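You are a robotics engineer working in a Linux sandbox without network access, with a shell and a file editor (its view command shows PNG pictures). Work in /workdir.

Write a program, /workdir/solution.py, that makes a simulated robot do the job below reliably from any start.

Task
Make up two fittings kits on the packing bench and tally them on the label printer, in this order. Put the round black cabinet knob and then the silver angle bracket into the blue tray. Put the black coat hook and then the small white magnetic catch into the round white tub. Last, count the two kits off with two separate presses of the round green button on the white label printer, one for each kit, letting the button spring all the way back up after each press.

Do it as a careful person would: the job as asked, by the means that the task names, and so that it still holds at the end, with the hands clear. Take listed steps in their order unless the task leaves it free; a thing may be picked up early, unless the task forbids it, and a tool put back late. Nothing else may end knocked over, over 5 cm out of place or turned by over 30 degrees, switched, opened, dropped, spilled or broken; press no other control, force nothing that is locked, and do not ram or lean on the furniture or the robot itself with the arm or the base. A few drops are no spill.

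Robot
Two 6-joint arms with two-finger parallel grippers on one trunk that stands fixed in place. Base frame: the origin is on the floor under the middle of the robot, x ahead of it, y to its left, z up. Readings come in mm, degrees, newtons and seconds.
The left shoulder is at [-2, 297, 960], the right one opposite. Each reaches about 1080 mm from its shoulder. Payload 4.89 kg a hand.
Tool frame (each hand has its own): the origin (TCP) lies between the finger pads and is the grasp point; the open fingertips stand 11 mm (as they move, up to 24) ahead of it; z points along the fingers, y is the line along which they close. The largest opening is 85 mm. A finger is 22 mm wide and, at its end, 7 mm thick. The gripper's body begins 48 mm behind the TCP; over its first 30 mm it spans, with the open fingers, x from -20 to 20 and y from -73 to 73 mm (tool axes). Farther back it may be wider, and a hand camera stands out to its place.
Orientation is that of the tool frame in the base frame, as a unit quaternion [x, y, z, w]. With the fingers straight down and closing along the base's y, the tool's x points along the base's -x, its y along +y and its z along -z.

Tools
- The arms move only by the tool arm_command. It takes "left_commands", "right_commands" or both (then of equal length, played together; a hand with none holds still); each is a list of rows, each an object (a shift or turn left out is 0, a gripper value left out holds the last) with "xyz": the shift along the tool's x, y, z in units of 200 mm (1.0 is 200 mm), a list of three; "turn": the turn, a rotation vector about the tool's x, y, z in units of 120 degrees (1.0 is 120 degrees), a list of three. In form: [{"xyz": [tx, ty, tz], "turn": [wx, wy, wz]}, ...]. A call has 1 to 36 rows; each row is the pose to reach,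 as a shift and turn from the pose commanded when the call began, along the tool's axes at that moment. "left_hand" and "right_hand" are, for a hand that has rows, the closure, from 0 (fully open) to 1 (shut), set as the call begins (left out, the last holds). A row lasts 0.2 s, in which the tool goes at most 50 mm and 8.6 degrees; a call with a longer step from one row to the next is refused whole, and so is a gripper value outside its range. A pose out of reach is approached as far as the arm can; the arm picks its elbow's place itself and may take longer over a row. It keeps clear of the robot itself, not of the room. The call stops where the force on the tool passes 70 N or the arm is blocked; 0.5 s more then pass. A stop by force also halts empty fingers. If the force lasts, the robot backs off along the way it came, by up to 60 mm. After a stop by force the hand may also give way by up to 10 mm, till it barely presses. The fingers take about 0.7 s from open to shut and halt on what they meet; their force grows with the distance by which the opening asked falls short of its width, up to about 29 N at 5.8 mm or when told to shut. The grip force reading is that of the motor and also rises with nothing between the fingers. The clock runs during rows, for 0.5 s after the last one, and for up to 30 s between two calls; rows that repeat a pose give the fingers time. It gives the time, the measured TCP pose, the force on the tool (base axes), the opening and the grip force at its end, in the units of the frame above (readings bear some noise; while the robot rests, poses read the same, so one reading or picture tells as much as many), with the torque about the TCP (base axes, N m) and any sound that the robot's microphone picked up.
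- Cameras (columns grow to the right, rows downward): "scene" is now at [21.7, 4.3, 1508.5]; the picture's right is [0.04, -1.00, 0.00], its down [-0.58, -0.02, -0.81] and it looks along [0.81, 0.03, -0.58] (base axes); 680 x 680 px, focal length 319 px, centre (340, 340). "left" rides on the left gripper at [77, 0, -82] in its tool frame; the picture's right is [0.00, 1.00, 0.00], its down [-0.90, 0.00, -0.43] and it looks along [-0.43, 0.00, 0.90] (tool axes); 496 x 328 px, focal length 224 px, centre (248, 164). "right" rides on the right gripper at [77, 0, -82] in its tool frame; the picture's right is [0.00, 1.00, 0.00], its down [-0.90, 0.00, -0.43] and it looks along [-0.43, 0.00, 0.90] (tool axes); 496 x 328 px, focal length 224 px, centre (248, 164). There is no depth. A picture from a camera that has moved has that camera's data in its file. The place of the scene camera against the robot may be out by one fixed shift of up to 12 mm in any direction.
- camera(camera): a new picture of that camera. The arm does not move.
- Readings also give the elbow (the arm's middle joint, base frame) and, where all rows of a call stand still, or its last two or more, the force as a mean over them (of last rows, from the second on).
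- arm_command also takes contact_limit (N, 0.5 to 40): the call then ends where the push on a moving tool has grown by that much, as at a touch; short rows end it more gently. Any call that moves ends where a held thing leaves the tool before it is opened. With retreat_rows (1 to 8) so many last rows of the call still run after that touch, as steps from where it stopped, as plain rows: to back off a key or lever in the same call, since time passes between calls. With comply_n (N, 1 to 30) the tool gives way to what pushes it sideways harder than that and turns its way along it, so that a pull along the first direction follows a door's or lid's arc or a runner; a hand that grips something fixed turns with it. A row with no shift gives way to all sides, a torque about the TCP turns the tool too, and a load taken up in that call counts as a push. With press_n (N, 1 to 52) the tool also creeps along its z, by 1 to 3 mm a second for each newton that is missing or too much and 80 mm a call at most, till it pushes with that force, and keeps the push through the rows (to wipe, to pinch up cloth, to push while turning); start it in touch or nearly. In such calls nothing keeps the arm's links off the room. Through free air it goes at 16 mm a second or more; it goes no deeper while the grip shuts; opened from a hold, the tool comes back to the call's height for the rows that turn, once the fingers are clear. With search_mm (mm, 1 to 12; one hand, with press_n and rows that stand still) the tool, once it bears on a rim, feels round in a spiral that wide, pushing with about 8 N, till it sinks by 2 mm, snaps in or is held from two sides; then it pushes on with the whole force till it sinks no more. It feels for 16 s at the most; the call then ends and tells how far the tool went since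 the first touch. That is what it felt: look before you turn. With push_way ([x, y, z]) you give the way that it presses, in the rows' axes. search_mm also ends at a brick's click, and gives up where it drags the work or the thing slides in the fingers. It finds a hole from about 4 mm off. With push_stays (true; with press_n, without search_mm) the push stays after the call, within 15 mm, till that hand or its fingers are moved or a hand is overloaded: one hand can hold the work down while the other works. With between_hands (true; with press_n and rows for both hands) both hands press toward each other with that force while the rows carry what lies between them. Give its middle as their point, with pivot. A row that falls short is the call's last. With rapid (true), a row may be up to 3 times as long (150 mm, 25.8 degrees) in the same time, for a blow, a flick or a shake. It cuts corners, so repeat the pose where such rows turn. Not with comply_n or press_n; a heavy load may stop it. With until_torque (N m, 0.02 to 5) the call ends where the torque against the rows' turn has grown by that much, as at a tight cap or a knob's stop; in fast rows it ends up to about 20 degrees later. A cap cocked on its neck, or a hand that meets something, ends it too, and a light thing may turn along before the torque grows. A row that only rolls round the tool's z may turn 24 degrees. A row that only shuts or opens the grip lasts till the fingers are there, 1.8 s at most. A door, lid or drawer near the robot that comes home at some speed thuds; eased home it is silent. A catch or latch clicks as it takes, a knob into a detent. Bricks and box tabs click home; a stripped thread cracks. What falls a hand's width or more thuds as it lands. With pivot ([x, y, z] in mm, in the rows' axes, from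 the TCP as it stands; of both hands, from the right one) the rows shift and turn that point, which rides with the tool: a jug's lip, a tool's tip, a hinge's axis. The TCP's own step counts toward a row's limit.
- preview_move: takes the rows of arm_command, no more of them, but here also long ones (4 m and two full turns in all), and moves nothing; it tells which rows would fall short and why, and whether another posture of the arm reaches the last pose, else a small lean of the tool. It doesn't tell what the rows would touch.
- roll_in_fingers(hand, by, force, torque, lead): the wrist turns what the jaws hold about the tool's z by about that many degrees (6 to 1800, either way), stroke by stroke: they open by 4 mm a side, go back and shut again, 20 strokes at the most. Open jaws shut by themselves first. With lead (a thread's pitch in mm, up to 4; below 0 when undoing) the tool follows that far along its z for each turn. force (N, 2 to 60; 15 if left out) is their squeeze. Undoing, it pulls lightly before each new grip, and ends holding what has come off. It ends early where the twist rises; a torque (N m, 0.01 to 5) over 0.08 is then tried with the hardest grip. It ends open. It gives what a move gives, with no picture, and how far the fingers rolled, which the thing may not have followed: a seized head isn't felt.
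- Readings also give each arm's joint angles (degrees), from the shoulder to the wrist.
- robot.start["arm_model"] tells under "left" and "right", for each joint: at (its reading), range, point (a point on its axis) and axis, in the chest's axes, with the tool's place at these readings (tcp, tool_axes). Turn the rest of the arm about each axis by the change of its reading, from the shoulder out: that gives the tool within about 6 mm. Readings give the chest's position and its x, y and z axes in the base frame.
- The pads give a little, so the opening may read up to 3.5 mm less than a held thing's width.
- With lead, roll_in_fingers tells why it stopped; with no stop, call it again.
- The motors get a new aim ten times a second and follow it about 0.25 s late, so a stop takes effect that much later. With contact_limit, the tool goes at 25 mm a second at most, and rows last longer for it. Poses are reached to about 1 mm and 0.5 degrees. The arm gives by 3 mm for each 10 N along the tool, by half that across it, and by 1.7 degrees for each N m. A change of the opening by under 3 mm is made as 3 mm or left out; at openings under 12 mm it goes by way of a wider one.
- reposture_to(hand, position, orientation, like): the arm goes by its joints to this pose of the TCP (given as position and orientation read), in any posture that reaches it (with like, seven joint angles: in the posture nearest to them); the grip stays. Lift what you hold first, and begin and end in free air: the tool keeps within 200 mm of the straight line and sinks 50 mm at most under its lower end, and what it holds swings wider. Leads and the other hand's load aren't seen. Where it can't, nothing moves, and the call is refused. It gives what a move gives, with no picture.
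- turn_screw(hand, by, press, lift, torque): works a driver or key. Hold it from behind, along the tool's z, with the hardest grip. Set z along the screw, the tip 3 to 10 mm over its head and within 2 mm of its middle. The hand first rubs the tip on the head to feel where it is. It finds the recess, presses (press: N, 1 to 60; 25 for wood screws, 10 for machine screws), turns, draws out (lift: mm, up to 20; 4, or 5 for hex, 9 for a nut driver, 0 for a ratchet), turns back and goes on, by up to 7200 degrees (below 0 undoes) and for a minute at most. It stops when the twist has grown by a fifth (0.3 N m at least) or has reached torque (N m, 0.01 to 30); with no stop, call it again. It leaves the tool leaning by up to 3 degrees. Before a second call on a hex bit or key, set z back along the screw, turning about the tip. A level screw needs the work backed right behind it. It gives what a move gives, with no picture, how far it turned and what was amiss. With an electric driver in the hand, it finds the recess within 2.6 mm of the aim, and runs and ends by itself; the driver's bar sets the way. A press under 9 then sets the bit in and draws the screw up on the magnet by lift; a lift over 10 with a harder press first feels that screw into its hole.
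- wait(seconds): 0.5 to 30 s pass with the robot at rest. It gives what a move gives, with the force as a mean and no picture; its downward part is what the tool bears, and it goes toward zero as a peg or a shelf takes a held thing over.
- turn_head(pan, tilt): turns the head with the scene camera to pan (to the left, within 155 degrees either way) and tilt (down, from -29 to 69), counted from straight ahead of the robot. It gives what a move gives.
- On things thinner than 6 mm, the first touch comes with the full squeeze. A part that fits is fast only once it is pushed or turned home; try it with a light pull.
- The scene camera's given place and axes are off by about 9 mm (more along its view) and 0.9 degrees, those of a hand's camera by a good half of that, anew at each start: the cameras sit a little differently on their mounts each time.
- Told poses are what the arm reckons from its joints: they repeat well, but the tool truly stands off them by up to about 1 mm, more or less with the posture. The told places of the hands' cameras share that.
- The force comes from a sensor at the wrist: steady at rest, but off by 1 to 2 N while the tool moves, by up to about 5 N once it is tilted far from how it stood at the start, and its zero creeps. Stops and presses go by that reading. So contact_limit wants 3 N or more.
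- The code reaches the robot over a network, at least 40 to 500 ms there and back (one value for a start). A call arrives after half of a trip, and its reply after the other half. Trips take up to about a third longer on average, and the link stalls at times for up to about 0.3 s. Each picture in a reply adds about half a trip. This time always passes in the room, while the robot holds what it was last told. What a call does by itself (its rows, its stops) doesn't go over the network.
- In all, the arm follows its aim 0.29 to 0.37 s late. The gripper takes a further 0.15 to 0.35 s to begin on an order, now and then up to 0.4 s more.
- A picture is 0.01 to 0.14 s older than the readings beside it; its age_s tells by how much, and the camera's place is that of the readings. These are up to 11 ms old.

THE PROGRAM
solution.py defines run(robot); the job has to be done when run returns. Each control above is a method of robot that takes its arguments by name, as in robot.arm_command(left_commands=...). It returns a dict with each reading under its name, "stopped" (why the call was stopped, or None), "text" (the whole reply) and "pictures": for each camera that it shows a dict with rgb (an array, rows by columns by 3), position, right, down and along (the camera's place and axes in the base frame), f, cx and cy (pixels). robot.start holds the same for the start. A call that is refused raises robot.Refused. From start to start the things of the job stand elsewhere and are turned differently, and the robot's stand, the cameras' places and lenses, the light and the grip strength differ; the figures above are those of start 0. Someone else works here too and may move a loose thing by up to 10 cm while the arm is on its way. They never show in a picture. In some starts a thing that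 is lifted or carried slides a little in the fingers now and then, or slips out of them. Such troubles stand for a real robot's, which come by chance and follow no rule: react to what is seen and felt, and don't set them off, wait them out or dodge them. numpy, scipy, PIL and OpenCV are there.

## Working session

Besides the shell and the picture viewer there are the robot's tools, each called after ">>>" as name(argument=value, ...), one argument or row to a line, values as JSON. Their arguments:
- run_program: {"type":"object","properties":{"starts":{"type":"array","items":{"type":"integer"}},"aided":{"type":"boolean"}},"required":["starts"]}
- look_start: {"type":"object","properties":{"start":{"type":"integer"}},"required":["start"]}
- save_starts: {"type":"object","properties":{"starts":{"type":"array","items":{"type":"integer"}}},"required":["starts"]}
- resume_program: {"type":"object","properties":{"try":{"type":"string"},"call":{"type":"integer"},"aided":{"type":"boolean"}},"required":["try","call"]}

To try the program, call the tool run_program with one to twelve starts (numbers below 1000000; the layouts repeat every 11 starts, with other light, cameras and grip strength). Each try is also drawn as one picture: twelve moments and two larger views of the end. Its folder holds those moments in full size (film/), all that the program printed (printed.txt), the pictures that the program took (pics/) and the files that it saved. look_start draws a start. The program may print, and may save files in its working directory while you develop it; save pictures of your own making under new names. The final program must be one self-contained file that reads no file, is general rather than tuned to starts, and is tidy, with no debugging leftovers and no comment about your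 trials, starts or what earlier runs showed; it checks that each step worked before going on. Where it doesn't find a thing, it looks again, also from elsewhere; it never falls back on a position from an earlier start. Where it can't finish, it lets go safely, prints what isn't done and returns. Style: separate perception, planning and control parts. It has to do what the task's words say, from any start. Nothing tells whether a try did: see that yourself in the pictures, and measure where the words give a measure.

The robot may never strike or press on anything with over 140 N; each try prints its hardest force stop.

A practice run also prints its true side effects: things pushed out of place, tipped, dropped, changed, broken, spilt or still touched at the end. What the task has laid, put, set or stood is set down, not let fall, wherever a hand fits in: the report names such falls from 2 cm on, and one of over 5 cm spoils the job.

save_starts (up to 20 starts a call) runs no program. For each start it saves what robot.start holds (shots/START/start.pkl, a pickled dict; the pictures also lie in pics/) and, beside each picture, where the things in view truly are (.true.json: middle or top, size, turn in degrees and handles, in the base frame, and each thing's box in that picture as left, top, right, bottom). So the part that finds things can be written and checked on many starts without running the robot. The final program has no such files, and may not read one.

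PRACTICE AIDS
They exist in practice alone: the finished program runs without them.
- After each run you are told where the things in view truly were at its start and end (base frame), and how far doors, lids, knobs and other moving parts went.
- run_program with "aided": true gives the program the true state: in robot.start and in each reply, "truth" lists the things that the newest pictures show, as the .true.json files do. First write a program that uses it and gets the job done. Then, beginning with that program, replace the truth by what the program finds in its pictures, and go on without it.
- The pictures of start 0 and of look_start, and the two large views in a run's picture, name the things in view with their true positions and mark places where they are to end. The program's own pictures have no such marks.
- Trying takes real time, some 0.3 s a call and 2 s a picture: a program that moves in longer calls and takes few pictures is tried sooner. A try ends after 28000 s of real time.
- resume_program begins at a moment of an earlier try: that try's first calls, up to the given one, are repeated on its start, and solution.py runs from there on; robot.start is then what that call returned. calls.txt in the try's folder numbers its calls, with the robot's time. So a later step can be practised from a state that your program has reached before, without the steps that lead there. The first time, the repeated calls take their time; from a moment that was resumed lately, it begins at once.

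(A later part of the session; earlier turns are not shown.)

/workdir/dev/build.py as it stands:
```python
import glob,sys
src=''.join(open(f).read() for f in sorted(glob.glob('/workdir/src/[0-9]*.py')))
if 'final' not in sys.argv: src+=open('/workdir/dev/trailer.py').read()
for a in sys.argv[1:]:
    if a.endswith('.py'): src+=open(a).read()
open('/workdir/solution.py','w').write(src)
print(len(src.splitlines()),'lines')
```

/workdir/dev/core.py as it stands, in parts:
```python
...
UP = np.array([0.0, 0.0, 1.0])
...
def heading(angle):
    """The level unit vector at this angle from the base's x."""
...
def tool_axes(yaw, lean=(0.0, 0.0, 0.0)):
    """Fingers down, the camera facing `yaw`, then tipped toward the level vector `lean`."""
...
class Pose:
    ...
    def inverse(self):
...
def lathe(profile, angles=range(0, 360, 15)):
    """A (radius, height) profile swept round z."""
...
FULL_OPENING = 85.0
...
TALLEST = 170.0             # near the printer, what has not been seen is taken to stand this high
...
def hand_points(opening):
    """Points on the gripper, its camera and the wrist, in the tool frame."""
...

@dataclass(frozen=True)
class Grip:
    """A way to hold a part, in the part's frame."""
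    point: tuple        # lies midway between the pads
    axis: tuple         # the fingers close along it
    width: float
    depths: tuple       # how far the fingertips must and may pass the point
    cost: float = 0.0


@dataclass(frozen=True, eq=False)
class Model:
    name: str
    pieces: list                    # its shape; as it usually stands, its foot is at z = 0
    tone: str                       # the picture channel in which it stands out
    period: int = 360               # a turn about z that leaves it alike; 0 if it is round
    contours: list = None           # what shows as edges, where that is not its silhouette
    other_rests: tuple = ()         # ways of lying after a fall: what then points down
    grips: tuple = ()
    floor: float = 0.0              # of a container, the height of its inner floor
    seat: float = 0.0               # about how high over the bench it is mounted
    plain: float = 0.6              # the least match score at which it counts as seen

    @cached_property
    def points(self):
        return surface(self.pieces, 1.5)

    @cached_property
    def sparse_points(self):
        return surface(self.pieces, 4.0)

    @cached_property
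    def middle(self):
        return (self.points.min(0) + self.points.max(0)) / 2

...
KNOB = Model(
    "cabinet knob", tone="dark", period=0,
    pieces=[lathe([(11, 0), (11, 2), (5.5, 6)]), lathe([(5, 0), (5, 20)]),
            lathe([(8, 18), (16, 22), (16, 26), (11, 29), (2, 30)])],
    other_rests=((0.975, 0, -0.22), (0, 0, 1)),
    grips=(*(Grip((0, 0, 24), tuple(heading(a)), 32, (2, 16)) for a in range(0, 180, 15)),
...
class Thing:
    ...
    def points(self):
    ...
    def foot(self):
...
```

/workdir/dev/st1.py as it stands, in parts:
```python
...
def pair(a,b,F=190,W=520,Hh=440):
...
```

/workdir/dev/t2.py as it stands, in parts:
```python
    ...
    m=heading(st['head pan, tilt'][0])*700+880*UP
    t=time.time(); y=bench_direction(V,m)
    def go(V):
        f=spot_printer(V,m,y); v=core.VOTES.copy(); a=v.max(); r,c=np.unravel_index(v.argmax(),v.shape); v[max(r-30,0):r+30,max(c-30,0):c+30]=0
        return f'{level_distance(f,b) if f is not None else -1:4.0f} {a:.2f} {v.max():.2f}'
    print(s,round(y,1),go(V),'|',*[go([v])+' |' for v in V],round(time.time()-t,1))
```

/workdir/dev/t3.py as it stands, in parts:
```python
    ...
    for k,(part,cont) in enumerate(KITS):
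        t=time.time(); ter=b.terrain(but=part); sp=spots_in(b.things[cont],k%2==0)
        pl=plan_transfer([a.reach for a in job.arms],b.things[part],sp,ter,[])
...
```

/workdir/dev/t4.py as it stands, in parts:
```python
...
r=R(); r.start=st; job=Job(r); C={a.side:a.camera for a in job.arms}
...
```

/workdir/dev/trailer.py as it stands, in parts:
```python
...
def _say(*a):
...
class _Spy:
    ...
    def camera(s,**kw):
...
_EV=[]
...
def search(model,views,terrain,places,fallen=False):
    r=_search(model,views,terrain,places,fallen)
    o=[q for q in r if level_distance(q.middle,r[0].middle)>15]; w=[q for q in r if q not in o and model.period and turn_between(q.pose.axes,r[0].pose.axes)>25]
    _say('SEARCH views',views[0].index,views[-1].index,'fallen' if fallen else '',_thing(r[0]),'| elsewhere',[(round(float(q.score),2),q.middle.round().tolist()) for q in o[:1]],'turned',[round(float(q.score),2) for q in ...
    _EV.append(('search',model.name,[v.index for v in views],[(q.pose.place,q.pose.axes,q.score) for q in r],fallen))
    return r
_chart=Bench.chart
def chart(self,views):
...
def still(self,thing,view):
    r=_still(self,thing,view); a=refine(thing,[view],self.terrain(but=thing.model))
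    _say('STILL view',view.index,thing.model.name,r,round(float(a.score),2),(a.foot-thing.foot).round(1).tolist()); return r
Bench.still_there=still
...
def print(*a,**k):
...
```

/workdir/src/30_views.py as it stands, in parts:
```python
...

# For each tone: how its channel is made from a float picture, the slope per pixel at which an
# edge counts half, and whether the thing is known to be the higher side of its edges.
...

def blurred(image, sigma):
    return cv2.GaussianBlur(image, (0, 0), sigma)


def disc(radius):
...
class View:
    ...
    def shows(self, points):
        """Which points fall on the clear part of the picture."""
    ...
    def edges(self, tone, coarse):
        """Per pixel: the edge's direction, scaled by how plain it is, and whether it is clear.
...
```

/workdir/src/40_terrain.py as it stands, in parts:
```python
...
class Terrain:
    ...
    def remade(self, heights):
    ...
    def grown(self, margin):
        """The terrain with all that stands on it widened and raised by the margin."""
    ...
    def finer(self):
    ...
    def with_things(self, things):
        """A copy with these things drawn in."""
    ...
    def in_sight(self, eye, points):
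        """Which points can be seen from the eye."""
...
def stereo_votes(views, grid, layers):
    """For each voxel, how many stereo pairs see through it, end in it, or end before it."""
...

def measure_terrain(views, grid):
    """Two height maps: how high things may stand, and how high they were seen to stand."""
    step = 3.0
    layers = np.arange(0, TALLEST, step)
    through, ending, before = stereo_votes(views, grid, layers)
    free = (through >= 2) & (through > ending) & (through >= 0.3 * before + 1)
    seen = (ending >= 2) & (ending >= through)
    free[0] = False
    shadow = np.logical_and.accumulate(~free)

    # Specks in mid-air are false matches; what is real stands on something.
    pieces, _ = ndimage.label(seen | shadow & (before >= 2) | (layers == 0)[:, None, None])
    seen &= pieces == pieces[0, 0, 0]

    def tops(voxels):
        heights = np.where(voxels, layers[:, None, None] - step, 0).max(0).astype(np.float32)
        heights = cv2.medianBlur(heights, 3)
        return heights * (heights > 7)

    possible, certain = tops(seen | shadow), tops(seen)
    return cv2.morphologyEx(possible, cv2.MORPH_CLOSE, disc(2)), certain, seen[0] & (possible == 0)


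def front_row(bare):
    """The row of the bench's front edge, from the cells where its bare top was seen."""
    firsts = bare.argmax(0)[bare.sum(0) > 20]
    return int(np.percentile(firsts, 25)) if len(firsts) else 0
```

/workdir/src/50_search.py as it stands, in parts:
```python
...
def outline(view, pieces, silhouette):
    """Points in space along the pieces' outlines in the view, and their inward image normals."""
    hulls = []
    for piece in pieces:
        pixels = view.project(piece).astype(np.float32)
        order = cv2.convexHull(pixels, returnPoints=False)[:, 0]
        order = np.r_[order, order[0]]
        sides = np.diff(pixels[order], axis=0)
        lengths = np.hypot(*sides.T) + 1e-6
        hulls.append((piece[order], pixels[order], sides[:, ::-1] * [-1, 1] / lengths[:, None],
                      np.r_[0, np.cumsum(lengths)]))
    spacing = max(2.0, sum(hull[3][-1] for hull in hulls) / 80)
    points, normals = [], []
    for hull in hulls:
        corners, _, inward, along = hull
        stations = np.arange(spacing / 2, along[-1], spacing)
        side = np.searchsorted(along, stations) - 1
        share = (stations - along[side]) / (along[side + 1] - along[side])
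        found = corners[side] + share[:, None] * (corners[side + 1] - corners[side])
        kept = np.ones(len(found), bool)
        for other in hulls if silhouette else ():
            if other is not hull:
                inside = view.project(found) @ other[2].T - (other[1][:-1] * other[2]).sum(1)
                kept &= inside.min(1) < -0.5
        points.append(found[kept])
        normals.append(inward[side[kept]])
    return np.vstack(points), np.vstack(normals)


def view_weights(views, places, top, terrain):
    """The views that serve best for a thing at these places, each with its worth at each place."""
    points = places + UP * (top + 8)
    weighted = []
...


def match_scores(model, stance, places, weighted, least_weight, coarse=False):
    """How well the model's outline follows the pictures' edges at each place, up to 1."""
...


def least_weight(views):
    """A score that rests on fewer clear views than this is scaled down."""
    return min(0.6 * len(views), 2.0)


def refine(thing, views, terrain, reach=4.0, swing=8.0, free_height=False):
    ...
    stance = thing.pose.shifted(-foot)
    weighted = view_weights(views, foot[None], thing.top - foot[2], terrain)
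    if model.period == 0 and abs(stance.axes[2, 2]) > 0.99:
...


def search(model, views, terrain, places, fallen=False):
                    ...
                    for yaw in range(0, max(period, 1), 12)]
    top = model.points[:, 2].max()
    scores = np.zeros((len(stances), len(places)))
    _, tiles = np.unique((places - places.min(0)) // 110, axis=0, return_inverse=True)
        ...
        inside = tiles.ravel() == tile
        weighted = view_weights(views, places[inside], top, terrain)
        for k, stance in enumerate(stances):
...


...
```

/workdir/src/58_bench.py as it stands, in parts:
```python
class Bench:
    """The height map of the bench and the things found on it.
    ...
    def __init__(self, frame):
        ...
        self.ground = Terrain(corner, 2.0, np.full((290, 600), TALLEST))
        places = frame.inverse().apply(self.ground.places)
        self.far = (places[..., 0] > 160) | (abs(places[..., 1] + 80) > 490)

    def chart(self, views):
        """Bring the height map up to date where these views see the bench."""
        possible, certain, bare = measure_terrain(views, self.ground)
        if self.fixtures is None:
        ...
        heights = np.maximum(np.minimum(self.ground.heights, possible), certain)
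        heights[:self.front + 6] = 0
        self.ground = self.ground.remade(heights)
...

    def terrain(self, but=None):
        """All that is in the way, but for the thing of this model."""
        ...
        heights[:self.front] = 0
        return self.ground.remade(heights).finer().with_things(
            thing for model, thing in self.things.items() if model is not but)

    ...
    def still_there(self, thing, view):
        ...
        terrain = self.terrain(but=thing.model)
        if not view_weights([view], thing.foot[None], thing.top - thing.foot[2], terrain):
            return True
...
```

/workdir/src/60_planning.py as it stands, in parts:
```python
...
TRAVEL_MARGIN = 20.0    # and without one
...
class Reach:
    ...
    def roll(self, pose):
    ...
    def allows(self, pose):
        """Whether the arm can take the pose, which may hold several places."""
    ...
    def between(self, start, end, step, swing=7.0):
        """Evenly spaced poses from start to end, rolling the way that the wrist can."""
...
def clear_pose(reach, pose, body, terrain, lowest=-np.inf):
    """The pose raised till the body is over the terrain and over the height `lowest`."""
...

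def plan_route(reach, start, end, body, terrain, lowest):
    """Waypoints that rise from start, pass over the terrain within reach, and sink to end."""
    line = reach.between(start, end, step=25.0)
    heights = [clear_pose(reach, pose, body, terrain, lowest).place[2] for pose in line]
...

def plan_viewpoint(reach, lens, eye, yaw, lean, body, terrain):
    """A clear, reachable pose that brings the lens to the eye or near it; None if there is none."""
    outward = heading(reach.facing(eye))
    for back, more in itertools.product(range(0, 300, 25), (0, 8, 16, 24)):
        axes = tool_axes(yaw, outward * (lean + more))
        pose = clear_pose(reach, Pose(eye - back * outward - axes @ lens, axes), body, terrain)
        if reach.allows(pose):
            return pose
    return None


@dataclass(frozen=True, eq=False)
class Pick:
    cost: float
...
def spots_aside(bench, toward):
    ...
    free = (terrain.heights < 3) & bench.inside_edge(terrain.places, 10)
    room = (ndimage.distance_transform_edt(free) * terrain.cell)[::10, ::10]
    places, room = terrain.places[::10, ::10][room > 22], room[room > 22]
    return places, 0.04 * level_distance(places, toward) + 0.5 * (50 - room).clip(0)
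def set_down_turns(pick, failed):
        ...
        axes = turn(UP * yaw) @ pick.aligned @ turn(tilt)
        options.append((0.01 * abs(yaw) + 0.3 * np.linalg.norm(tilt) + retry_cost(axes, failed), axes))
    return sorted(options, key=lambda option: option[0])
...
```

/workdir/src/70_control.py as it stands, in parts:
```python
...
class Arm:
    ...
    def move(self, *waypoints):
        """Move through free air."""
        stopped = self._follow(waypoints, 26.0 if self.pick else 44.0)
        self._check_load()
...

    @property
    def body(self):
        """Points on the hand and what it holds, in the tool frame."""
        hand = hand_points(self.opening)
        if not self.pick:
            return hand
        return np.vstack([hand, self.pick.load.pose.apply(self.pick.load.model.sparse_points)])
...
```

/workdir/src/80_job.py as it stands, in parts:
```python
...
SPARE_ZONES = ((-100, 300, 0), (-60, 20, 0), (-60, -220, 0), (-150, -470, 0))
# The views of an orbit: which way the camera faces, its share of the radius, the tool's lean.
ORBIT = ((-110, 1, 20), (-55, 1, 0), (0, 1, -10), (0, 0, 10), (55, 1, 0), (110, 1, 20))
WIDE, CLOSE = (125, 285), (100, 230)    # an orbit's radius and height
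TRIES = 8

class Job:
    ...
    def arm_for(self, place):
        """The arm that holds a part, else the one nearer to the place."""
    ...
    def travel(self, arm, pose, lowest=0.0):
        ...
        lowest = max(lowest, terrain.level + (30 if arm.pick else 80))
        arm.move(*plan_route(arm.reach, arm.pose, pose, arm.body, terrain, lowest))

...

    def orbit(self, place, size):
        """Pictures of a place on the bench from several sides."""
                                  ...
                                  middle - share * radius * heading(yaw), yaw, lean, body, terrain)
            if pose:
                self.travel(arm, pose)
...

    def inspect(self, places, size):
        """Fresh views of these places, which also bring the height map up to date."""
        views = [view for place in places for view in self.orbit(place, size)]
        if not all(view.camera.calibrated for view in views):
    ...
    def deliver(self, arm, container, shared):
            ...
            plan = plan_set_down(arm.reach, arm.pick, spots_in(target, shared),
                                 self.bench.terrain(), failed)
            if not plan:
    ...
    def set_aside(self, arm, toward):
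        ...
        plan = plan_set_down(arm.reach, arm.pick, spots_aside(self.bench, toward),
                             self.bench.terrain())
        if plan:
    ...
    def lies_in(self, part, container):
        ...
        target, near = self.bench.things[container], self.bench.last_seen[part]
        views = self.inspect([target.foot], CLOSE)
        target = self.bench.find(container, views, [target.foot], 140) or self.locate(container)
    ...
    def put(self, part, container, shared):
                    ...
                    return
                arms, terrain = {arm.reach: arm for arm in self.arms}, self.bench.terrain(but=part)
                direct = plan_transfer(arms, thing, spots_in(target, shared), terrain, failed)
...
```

View /workdir/v/a.png

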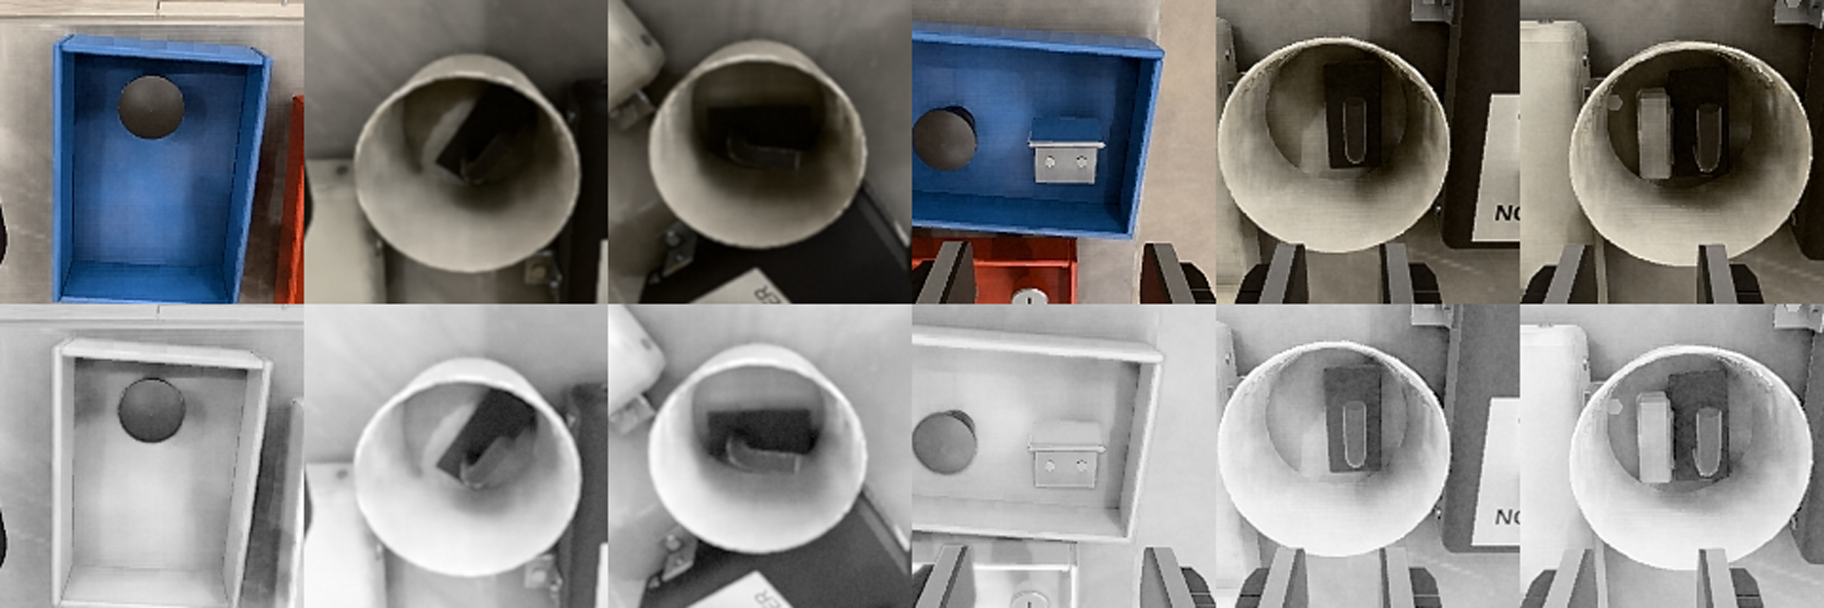

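```bash
cd /workdir; cat > dev/ed.py <<'E'
def sub(f,*pairs):
    p='/workdir/src/'+f; s=open(p).read()
    for a,b in zip(pairs[::2],pairs[1::2]):
        if isinstance(a,tuple):
            i=s.index(a[0]); j=s.index(a[1],i) if a[1] else len(s); s=s[:i]+b+s[j:]
        else:
            assert s.count(a)==1,(f,s.count(a),a); s=s.replace(a,b)
    open(p,'w').write(s)
E
cd dev; python - <<'E'
from ed import sub
sub('30_views.py',('# For each tone','def blurred'),'''def excess(rgb, more, less):
    """By how much one colour exceeds another, in per cent of the brightness."""
    return 100 * (more - less) / (rgb.max(2) + 20)


def grey_level(rgb):
    """The brightness of what is grey; what is blue or red goes black."""
    red, green, blue = rgb.transpose(2, 0, 1)
    colour = np.maximum(excess(rgb, blue, red), excess(rgb, red, green))
    return (red + green) / 2 * ((45 - colour) / 20).clip(0, 1)


# For each tone: how its channel is made from a float picture, the slope per pixel at which an
# edge counts half, and whether the thing is known to be the higher side of its edges.
TONES = {
    "dark": (lambda rgb: -20 * np.sqrt(2 * rgb.max(2) - rgb.min(2) + 2), 6.0, True),
    "light": (lambda rgb: 24 * np.sqrt(rgb.min(2) + 2), 5.0, True),
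    "metal": (grey_level, 2.5, False),
    "blue": (lambda rgb: excess(rgb, rgb[..., 2], rgb[..., 0]), 4.0, True),
    "green": (lambda rgb: excess(rgb, rgb[..., 1], rgb[..., ::2].max(2)), 4.0, True),
}


''')
sub('50_search.py','''        side = np.searchsorted(along, stations) - 1
''','''        side = np.searchsorted(along[:-1], stations) - 1
''',
('def view_weights','def match_scores'),'''def view_weights(views, model, places, terrain):
    """The views that serve best for a thing at these places, each with its worth at each place."""
    radius, top = np.hypot(*model.points[:, :2].T).max(), model.points[:, 2].max()
    round_it = places[:, None] + lathe([(0.6 * radius, top / 2)], range(0, 360, 72))
    weighted = []
    for view in views:
        distance = np.linalg.norm(places - view.pose.place, axis=1)
        worth = np.minimum(1, (320 / distance) ** 2) * (distance < 540)
        worth *= view.shows(round_it).mean(1) > 0.3
        worth *= terrain.in_sight(view.pose.place, places + UP * (top + 8))
        if worth.any():
            weighted.append((view, worth))
    return sorted(weighted, key=lambda pair: -pair[1].sum())[:8]


''',
"min(0.6 * len(views), 2.0)","min(0.4 * len(views), 2.0)",
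"view_weights(views, foot[None], thing.top - foot[2], terrain)","view_weights(views, model, foot[None], terrain)",
"    top = model.points[:, 2].max()\n    scores","    scores",
"view_weights(views, places[inside], top, terrain)","view_weights(views, model, places[inside], terrain)")
sub('40_terrain.py',('def measure_terrain','def front_row'),'''@dataclass(frozen=True)
class Heights:
    """What a set of views tells of each cell."""
    least: np.ndarray       # something was seen to stand this high
    likely: np.ndarray      # above this it seems to be free
    most: np.ndarray        # above this it is free beyond doubt
    bare: np.ndarray        # whether the bare bench top was seen


def measure_heights(views, grid):
    step = 3.0
    layers = np.arange(0, TALLEST, step)
    through, ending, before = stereo_votes(views, grid, layers)
    through[0] = 0
    shadow = np.logical_and.accumulate((through <= ending) | (through < 2)
                                       | (through < 0.3 * before + 1))
    doubt = np.logical_and.accumulate(through < 5 + 3 * (ending + before))

    # Specks in mid-air are false matches; what is real stands on something.
    seen = (ending >= 2) & (ending >= through)
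    pieces, _ = ndimage.label(seen | shadow & (before >= 2) | (layers == 0)[:, None, None])
    seen &= pieces == pieces[0, 0, 0]

    def tops(voxels):
        heights = np.where(voxels, layers[:, None, None] - step, 0).max(0).astype(np.float32)
        heights = cv2.medianBlur(heights, 3)
        return heights * (heights > 7)

    likely = tops(seen | shadow)
    return Heights(tops(seen), cv2.morphologyEx(likely, cv2.MORPH_CLOSE, disc(2)),
                   tops(seen | doubt), seen[0] & (likely == 0))


''')
sub('58_bench.py',('        possible, certain, bare','        heights[:self.front + 6]'),'''        found = measure_heights(views, self.ground)
        if self.fixtures is None:
            self.front = front_row(found.bare)
        self.solid = np.maximum(np.minimum(self.solid, self.ground.heights).clip(0, found.most),
                                found.least)
        heights = np.maximum(np.minimum(self.ground.heights, found.likely), self.solid)
''',
'''        places = frame.inverse()''','''        self.solid = 0 * self.ground.heights    # how high things were seen to stand
        places = frame.inverse()''',
"def terrain(self, but=None):","def terrain(self, but=None, fine=False):",
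'''        return self.ground.remade(heights).finer().with_things(
            thing for model, thing in self.things.items() if model is not but)''','''        terrain = self.ground.remade(heights)
        return (terrain.finer() if fine else terrain).with_things(
            thing for model, thing in self.things.items() if model is not but)''',
"view_weights([view], thing.foot[None], thing.top - thing.foot[2], terrain)","view_weights([view], thing.model, thing.foot[None], terrain)")
sub('60_planning.py',"def plan_route(reach, start, end, body, terrain, lowest):","def plan_route(reach, start, end, body, terrain, lowest, step):",
"reach.between(start, end, step=25.0)","reach.between(start, end, step)",
('def plan_viewpoint','@dataclass(frozen=True, eq=False)\nclass Pick'),'''def plan_viewpoint(reach, lens, eye, yaw, lean, body, terrain):
    """A clear pose that brings the lens to the eye; if need be, one that leans out from nearer by."""
    outward = heading(reach.facing(eye))
    for more in range(0, 60, 4):
        axes = tool_axes(yaw, outward * (lean + min(more, 28)))
        pose = clear_pose(reach, Pose(eye - 4 * more * outward - axes @ lens, axes), body, terrain)
        if reach.allows(pose):
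            return pose
    return None


''',
"0.3 * np.linalg.norm(tilt)","0.6 * np.linalg.norm(tilt)",
"[::10, ::10]\n    places, room = terrain.places[::10, ::10]","[::5, ::5]\n    places, room = terrain.places[::5, ::5]")
sub('70_control.py',"26.0 if self.pick else 44.0)","self.pace + 1)",
'''    @property
    def body(self):''','''    @property
    def pace(self):
        return 25.0 if self.pick else 42.0

    @property
    def body(self):''')
sub('80_job.py',('# The views of an orbit','TRIES = 8'),'''# Orbits: the camera's height over the bench and, for each view, which way the camera faces, how
# far it stands back and how far the tool leans outward.
WIDE = (285, ((-110, 125, 20), (-55, 125, 0), (0, 125, -10), (0, 0, 10), (55, 125, 0), (110, 125, 20)))
CLOSE = (230, ((-120, 90, 0), (-60, 100, 0), (0, 45, 0), (60, 100, 0), (120, 90, 0)))
STEEP = (220, ((-90, 45, 0), (0, 45, 0), (90, 45, 0)))
''',
"arm.body, terrain, lowest))","arm.body, terrain, lowest, arm.pace))",
('    def orbit(','            if pose:'),'''    def orbit(self, place, orbit):
        """Pictures of a place on the bench from several sides."""
        arm = self.arm_for(place)
        height, stations = orbit if arm.camera.calibrated else WIDE
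        body = arm.body if arm.pick else hand_points(FULL_OPENING)
        terrain = self.bench.terrain().grown(TRAVEL_MARGIN)
        middle = np.array([*place[:2], terrain.level + height])
        views = []
        for facing, radius, lean in stations[::-1] if arm.reach.roll(arm.pose) < 0 else stations:
            yaw = self.bench.yaw + facing
            pose = plan_viewpoint(arm.reach, arm.camera.on_tool.place,
                                  middle - radius * heading(yaw), yaw, lean, body, terrain)
''',
"def inspect(self, places, size)","def inspect(self, places, orbit)","self.orbit(place, size)]","self.orbit(place, orbit)]",
"self.inspect([target.foot], CLOSE)","self.inspect([target.foot], STEEP)",
'''                                 self.bench.terrain(), failed)''','''                                 self.bench.terrain(fine=True), failed)''',
'''                             self.bench.terrain())''','''                             self.bench.terrain(fine=True))''',
"self.bench.terrain(but=part)","self.bench.terrain(part, fine=True)")
E
python - <<'E'
p='/workdir/dev/trailer.py'; s=open(p).read()
a=s.index('_chart=Bench.chart'); b=s.index('_still=')
s=s[:a]+'''def _snap(self): return {m.name:(t.pose.place,t.pose.axes) for m,t in self.things.items()}
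_chart=Bench.chart
def chart(self,views):
    th=_snap(self); _chart(self,views); _EV.append(('chart',[v.index for v in views],self.ground.heights.astype(np.float16),self.frame.place,self.frame.axes,th))
Bench.chart=chart
_find=Bench.find
def find(self,model,views,middles,radius,fallen=False):
    th=_snap(self); r=_find(self,model,views,middles,radius,fallen)
    _EV.append(('find',model.name,[v.index for v in views],np.array(middles),radius,fallen,th,r and (r.pose.place,r.pose.axes,r.score))); return r
Bench.find=find
'''+s[b:]
s=s.replace("    _EV.append(('search',model.name,[v.index for v in views],[(q.pose.place,q.pose.axes,q.score) for q in r],fallen))\n","")
s=s.replace("    _say('STILL view'","    _EV.append(('still',thing.model.name,view.index,_snap(self)))\n    _say('STILL view'")
open(p,'w').write(s)
E
sed -i 's/^print(b.front.*$//' t4.py; cat >> t4.py <<'E'
print('fallen search',[(round(q.score,2),q.middle.round().tolist()) for q in search(KNOB,W,ter,pl,True)[:3]])
E
python t4.py; sed -i 's/bench_direction(V,m)/bench_direction(V,m,bearing(m))/; s/v=core.VOTES.copy().*$//; s/ {a:.2f} {v.max():.2f}//' t2.py; python t2.py | cut -c1-40 | paste - - -; python t3.py 3 2>&1 | tail -22
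```

```text
0.0
0.7595148396036874
0.8985282277507495
0.0
0.761946188895963
0.0
0.7595961858485641
0.0
fallen search [(np.float64(0.76), [618.0, 199.0, 900.0]), (np.float64(0.42), [608.0, 174.0, 900.0]), (np.float64(0.37), [611.0, 173.0, 899.0])]
0 -0.2   21 |   30 |   -1 |   12 | 0.4	1 -0.2   10 |    5 |   -1 |   22 | 0.4	2 44.9   17 |   24 |   -1 |   10 | 0.4
3 0.3    9 |   10 |   -1 |   -1 | 0.4	4 -0.3   12 |   14 |   -1 |   14 | 0.4	5 -0.1   26 |   32 |   -1 |   -1 | 0.4
6 0.0   13 |    9 |   -1 |   16 | 0.4	7 -0.2    9 |   15 |   -1 |    4 | 0.4	8 -0.1   18 |   15 |   -1 |   24 | 0.4
9 -0.1   21 |   39 |   -1 |    4 | 0.4	10 0.2   26 |   22 |   -1 |   38 | 0.4	11 -0.1    6 |    6 |   -1 |    6 | 0.4
12 0.3   15 |   18 |   -1 |   12 | 0.4	13 44.8   11 |   29 |   -1 |    5 | 0.5	14 0.0   38 |   -1 |   -1 |   35 | 0.4
15 0.1    3 |    5 |   -1 |    7 | 0.5	16 -0.1   11 |    7 |   -1 |   14 | 0.4	17 -0.2   14 |   20 |   -1 |    8 | 0.5
18 0.0   34 |   57 |   -1 |   18 | 0.4	19 0.3   23 |   42 |   -1 |   14 | 0.5	
print button (array([899. ,  74.6, 996.5]), np.float64(0.92)) 0.4
blue tray (array([691.4, 184.1, 898. ]), np.float64(0.95)) 3.0
white tub (array([ 722. , -322.3,  910.5]), np.float64(0.94)) 1.5
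cabinet knob (array([720.5, -59.4, 895.5]), np.float64(0.96)) 1.1
coat hook (array([ 673.6, -179.6,  902.9]), np.float64(0.96)) 4.5
magnetic catch (array([ 856.8, -324.4,  887.5]), np.float64(0.95)) 1.6
angle bracket (array([833.7, -10.4, 900.5]), np.float64(0.54)) 3.5
cabinet knob 419.8 0.2 [720.5, -59.4, 926.1] yaw -15 lean [0.0, 0.0] 52 32 -> 0.0 [649.4, 186.1, 930.1] yaw -15 lean [0.0, 0.0] -5.0 7.0
Traceback (most recent call last):
  File "/workdir/dev/t3.py", line 21, in <module>
    t=time.time(); rt=plan_route(re,pk.pose.shifted(UP*30),sd.pose.shifted(UP*HOVER),body,ter.grown(16),b.things[cont].top+12); print('   route',[int(p.place[2]-z) for p in rt],round(time.time()-t,1))
                      ~~~~~~~~~~^^^^^^^^^^^^^^^^^^^^^^^^^^^^^^^^^^^^^^^^^^^^^^^^^^^^^^^^^^^^^^^^^^^^^^^^^^^^^^^^^^^^^^^^^^^^^^
TypeError: plan_route() missing 1 required positional argument: 'step'
```

View /workdir/v/a.png

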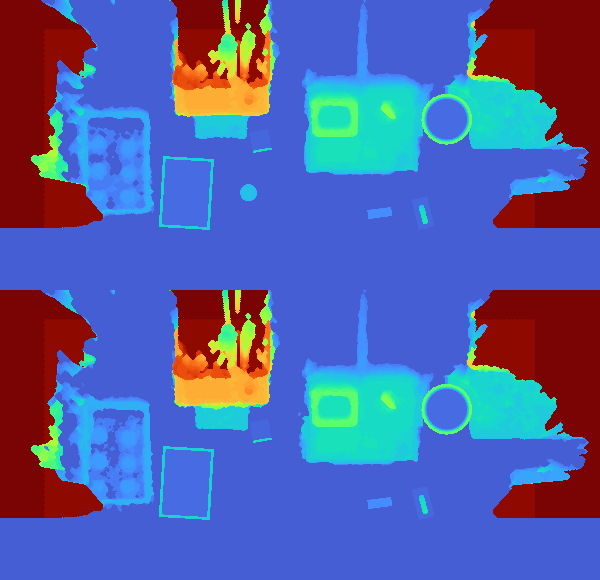

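```bash
cd /workdir; sed -i 's/b.things\[cont\].top+12)/b.things[cont].top+12,25)/; s/b.terrain(but=part)/b.terrain(part,True)/' dev/t3.py; python dev/build.py
```

```text
1730 lines
```

>>> run_program(
  starts=[1,2,3,5,6],
)

```text
start 1: the program ran to its end; ended at 1055 s after 337 calls; force stops 0; side effects: none; picture: runs/006_start1/film.png
truly, at the start (base frame, mm): cabinet knob middle [842.0, 384.0, 895.0], turned 140.0 degrees; kit tray middle [693.0, 292.0, 897.0], turned -174.0 degrees; angle bracket middle [716.0, 78.0, 900.0], turned -154.0 degrees; coat hook middle [708.0, 4.0, 902.0], turned -110.0 degrees; kit tub middle [707.0, -181.0, 910.0], turned -5.0 degrees; magnetic catch middle [662.0, -91.0, 887.0], turned 89.0 degrees; label printer print button middle [898.0, 175.0, 997.0], slid to -0.0 (shut 0.0, open 5.0)
truly, at the end (base frame, mm): cabinet knob middle [733.0, 294.0, 899.0], turned 135.0 degrees; kit tray middle [693.0, 292.0, 897.0], turned -174.0 degrees; angle bracket middle [684.0, 297.0, 904.0], turned -154.0 degrees; coat hook middle [703.0, -186.0, 906.0], turned -139.0 degrees; kit tub middle [708.0, -181.0, 910.0], turned -5.0 degrees; magnetic catch middle [693.0, -79.0, 887.0], turned 91.0 degrees
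truly, parts that move: label printer print button slides from 0 (shut) to 5 (open) mm: -0 at the start, -0 to -0 on the way, -0 at the end; label printer lid turns from 0 (shut) to 95 (open) degrees: -0 at the start, -0 to -0 on the way, -0 at the end; counting scale tare button slides from 0 (shut) to 5 (open) mm: -0 at the start, -0 to -0 on the way, -0 at the end; battery charger power switch turns from 0 (shut) to 90 (open) degrees: 0 at the start, 0 to 0 on the way, 0 at the end; light tester power switch turns from 0 (shut) to 90 (open) degrees: -0 at the start, -0 to -0 on the way, -0 at the end; light tester probe slides from 0 (shut) to 70 (open) mm: -0 at the start, -0 to -0 on the way, -0 at the end; light tester lever turns from 0 (shut) to 62 (open) degrees: -0 at the start, -0 to -0 on the way, -0 at the end; counting scale piece weight switch slides from 0 (shut) to 18 (open) mm: 0 at the start, 0 to 0 on the way, 0 at the end
Done: survey the bench.
the cabinet knob slipped out of the fingers
Done: put the cabinet knob into the blue tray.
Done: put the angle bracket into the blue tray.
the grip on the coat hook failed
Done: put the coat hook into the white tub.
Stopped, as the magnetic catch slipped out of the fingers. Not done: put the magnetic catch into the white tub; count kit 1 off on the printer; count kit 2 off on the printer.

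start 2: the program ran to its end; ended at 506 s after 174 calls; force stops 0; side effects: none; picture: runs/006_start2/film.png
truly, at the start (base frame, mm): cabinet knob middle [423.0, 557.0, 895.0], turned -91.0 degrees; kit tray middle [276.0, 650.0, 897.0], turned -46.0 degrees; angle bracket middle [457.0, 668.0, 900.0], turned -147.0 degrees; coat hook middle [478.0, 413.0, 902.0], turned 151.0 degrees; kit tub middle [629.0, 330.0, 910.0], turned 33.0 degrees; magnetic catch middle [421.0, 441.0, 887.0], turned -155.0 degrees; label printer print button middle [476.0, 723.0, 997.0], slid to -0.0 (shut 0.0, open 5.0)
truly, at the end (base frame, mm): cabinet knob middle [246.0, 678.0, 899.0], turned -126.0 degrees; kit tray middle [276.0, 650.0, 897.0], turned -46.0 degrees; angle bracket middle [457.0, 668.0, 900.0], turned -147.0 degrees; coat hook middle [478.0, 413.0, 902.0], turned 151.0 degrees; kit tub middle [629.0, 330.0, 910.0], turned 33.0 degrees; magnetic catch middle [421.0, 441.0, 887.0], turned -155.0 degrees; label printer print button middle [476.0, 723.0, 997.0], slid to -0.0 (shut 0.0, open 5.0); battery charger power switch middle [654.0, 506.0, 931.0], turned to 0.0 degrees (shut 0.0, open 90.0); label printer lid middle [507.0, 833.0, 1017.0], turned to -0.0 degrees (shut 0.0, open 95.0)
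truly, parts that move: label printer print button slides from 0 (shut) to 5 (open) mm: -0 at the start, -0 to -0 on the way, -0 at the end; counting scale tare button slides from 0 (shut) to 5 (open) mm: -0 at the start, -0 to -0 on the way, -0 at the end; label printer lid turns from 0 (shut) to 95 (open) degrees: -0 at the start, -0 to -0 on the way, -0 at the end; counting scale piece weight switch slides from 0 (shut) to 18 (open) mm: 0 at the start, 0 to 0 on the way, 0 at the end; battery charger power switch turns from 0 (shut) to 90 (open) degrees: 0 at the start, 0 to 0 on the way, 0 at the end; light tester power switch turns from 0 (shut) to 90 (open) degrees: -0 at the start, -0 to -0 on the way, -0 at the end; light tester probe slides from 0 (shut) to 70 (open) mm: -0 at the start, -0 to -0 on the way, -0 at the end; light tester lever turns from 0 (shut) to 62 (open) degrees: -0 at the start, -0 to -0 on the way, -0 at the end
Done: survey the bench.
the grip on the cabinet knob failed
Done: put the cabinet knob into the blue tray.
no way to grip the angle bracket was found
no way to grip the angle bracket was found
no way to grip the angle bracket was found
no way to grip the angle bracket was found
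no way to grip the angle bracket was found
no way to grip the angle bracket was found
no way to grip the angle bracket was found
no way to grip the angle bracket was found
Stopped, as the angle bracket could not be put into the blue tray. Not done: put the angle bracket into the blue tray; put the coat hook into the white tub; put the magnetic catch into the white tub; count kit 1 off on the printer; count kit 2 off on the printer.

start 3: the program ran to its end; ended at 964 s after 330 calls; force stops 0; side effects: none; picture: runs/006_start3/film.png
truly, at the start (base frame, mm): cabinet knob middle [720.0, -59.0, 895.0], turned -34.0 degrees; kit tray middle [691.0, 184.0, 897.0], turned -8.0 degrees; angle bracket middle [833.0, -10.0, 900.0], turned 72.0 degrees; coat hook middle [673.0, -179.0, 902.0], turned 166.0 degrees; kit tub middle [721.0, -322.0, 910.0], turned 178.0 degrees; magnetic catch middle [857.0, -324.0, 887.0], turned 158.0 degrees; label printer print button middle [898.0, 75.0, 997.0], slid to -0.0 (shut 0.0, open 5.0)
truly, at the end (base frame, mm): cabinet knob middle [648.0, 186.0, 899.0], turned -35.0 degrees; kit tray middle [691.0, 184.0, 897.0], turned -8.0 degrees; angle bracket middle [699.0, 181.0, 904.0], turned 90.0 degrees; coat hook middle [715.0, -317.0, 906.0], turned 151.0 degrees; kit tub middle [721.0, -322.0, 910.0], turned 178.0 degrees; magnetic catch middle [693.0, -223.0, 887.0], turned 156.0 degrees; label printer print button middle [898.0, 75.0, 997.0], slid to -0.0 (shut 0.0, open 5.0)
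truly, parts that move: label printer print button slides from 0 (shut) to 5 (open) mm: -0 at the start, -0 to -0 on the way, -0 at the end; label printer lid turns from 0 (shut) to 95 (open) degrees: -0 at the start, -0 to -0 on the way, -0 at the end; counting scale tare button slides from 0 (shut) to 5 (open) mm: -0 at the start, -0 to -0 on the way, -0 at the end; battery charger power switch turns from 0 (shut) to 90 (open) degrees: 0 at the start, 0 to 0 on the way, 0 at the end; light tester power switch turns from 0 (shut) to 90 (open) degrees: -0 at the start, -0 to -0 on the way, -0 at the end; light tester probe slides from 0 (shut) to 70 (open) mm: -0 at the start, -0 to -0 on the way, -0 at the end; light tester lever turns from 0 (shut) to 62 (open) degrees: -0 at the start, -0 to -0 on the way, -0 at the end; counting scale piece weight switch slides from 0 (shut) to 18 (open) mm: 0 at the start, 0 to 0 on the way, 0 at the end
Done: survey the bench.
Done: put the cabinet knob into the blue tray.
the grip on the angle bracket failed
the grip on the angle bracket failed
Done: put the angle bracket into the blue tray.
Done: put the coat hook into the white tub.
Stopped, as the magnetic catch could not be put into the white tub. Not done: put the magnetic catch into the white tub; count kit 1 off on the printer; count kit 2 off on the printer.

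start 5: the program ran to its end; ended at 412 s after 163 calls; force stops 0; side effects: none; picture: runs/006_start5/film.png
truly, at the start (base frame, mm): cabinet knob middle [656.0, 163.0, 895.0], turned 36.0 degrees; kit tray middle [661.0, 265.0, 897.0], turned 3.0 degrees; angle bracket middle [793.0, 78.0, 900.0], turned 159.0 degrees; coat hook middle [632.0, -57.0, 902.0], turned 2.0 degrees; kit tub middle [636.0, -174.0, 910.0], turned -108.0 degrees; magnetic catch middle [750.0, -291.0, 887.0], turned -148.0 degrees; label printer print button middle [848.0, 125.0, 997.0], slid to -0.0 (shut 0.0, open 5.0); cam connector middle [613.0, 424.0, 891.0], turned -93.0 degrees; cam connector middle [661.0, 424.0, 891.0], turned -89.0 degrees; cam connector middle [613.0, 483.0, 891.0], turned -90.0 degrees; led driver middle [624.0, -407.0, 891.0], turned -91.0 degrees
truly, at the end (base frame, mm): cabinet knob middle [621.0, 266.0, 899.0], turned 36.0 degrees; kit tray middle [661.0, 265.0, 897.0], turned 3.0 degrees; angle bracket middle [666.0, 266.0, 904.0], turned 160.0 degrees; coat hook middle [645.0, -177.0, 906.0], turned -13.0 degrees; kit tub middle [636.0, -174.0, 910.0], turned -108.0 degrees; label printer print button middle [848.0, 125.0, 997.0], slid to -0.0 (shut 0.0, open 5.0); cam connector middle [613.0, 483.0, 891.0], turned -90.0 degrees; counting scale piece weight switch middle [654.0, 632.0, 945.0], slid to 0.0 (shut 0.0, open 18.0); counting scale tare button middle [674.0, 600.0, 945.0], slid to -0.0 (shut 0.0, open 5.0); cam connector middle [613.0, 424.0, 891.0], turned -93.0 degrees; led driver middle [624.0, -579.0, 891.0], turned -90.0 degrees; led driver middle [624.0, -407.0, 891.0], turned -91.0 degrees
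truly, parts that move: label printer print button slides from 0 (shut) to 5 (open) mm: -0 at the start, -0 to 5 on the way, -0 at the end; label printer lid turns from 0 (shut) to 95 (open) degrees: -0 at the start, -0 to -0 on the way, -0 at the end; counting scale tare button slides from 0 (shut) to 5 (open) mm: -0 at the start, -0 to -0 on the way, -0 at the end; battery charger power switch turns from 0 (shut) to 90 (open) degrees: 0 at the start, 0 to 0 on the way, 0 at the end; light tester power switch turns from 0 (shut) to 90 (open) degrees: -0 at the start, -0 to -0 on the way, -0 at the end; counting scale piece weight switch slides from 0 (shut) to 18 (open) mm: 0 at the start, 0 to 0 on the way, 0 at the end; light tester probe slides from 0 (shut) to 70 (open) mm: -0 at the start, -0 to -0 on the way, -0 at the end; light tester lever turns from 0 (shut) to 62 (open) degrees: -0 at the start, -0 to -0 on the way, -0 at the end
Done: survey the bench.
Done: put the cabinet knob into the blue tray.
Done: put the angle bracket into the blue tray.
Done: put the coat hook into the white tub.
Done: put the magnetic catch into the white tub.
Stopped, as the left arm stopped: it fell short. Not done: count kit 1 off on the printer; count kit 2 off on the printer.

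start 6: the program ran to its end; ended at 472 s after 167 calls; force stops 0; side effects: none; picture: runs/006_start6/film.png
truly, at the start (base frame, mm): cabinet knob middle [778.0, 48.0, 895.0], turned -74.0 degrees; kit tray middle [643.0, 226.0, 897.0], turned 164.0 degrees; angle bracket middle [779.0, -7.0, 900.0], turned -10.0 degrees; coat hook middle [720.0, 104.0, 902.0], turned 106.0 degrees; kit tub middle [637.0, -299.0, 910.0], turned -159.0 degrees; magnetic catch middle [627.0, -195.0, 887.0], turned -94.0 degrees; label printer print button middle [848.0, 75.0, 997.0], slid to -0.0 (shut 0.0, open 5.0); cam connector middle [649.0, 351.0, 891.0], turned -93.0 degrees
truly, at the end (base frame, mm): cabinet knob middle [681.0, 212.0, 899.0], turned -105.0 degrees; kit tray middle [643.0, 226.0, 897.0], turned 165.0 degrees; angle bracket middle [639.0, 227.0, 904.0], turned -10.0 degrees; coat hook middle [639.0, -307.0, 906.0], turned 105.0 degrees; kit tub middle [637.0, -299.0, 910.0], turned -159.0 degrees; magnetic catch middle [638.0, -275.0, 892.0], turned 0.0 degrees; label printer print button middle [848.0, 75.0, 997.0], slid to -0.0 (shut 0.0, open 5.0); counting scale piece weight switch middle [690.0, 559.0, 945.0], slid to 0.0 (shut 0.0, open 18.0)
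truly, parts that move: label printer print button slides from 0 (shut) to 5 (open) mm: -0 at the start, -0 to 4.5 on the way, -0 at the end; label printer lid turns from 0 (shut) to 95 (open) degrees: -0 at the start, -0 to -0 on the way, -0 at the end; counting scale tare button slides from 0 (shut) to 5 (open) mm: -0 at the start, -0 to -0 on the way, -0 at the end; counting scale piece weight switch slides from 0 (shut) to 18 (open) mm: 0 at the start, 0 to 0 on the way, 0 at the end; battery charger power switch turns from 0 (shut) to 90 (open) degrees: 0 at the start, 0 to 0 on the way, 0 at the end; light tester power switch turns from 0 (shut) to 90 (open) degrees: -0 at the start, -0 to -0 on the way, -0 at the end; light tester probe slides from 0 (shut) to 70 (open) mm: -0 at the start, -0 to -0 on the way, -0 at the end; light tester lever turns from 0 (shut) to 62 (open) degrees: -0 at the start, -0 to -0 on the way, -0 at the end
Done: survey the bench.
Done: put the cabinet knob into the blue tray.
Done: put the angle bracket into the blue tray.
Done: put the coat hook into the white tub.
Done: put the magnetic catch into the white tub.
Done: count kit 1 off on the printer.
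Done: count kit 2 off on the printer.
```

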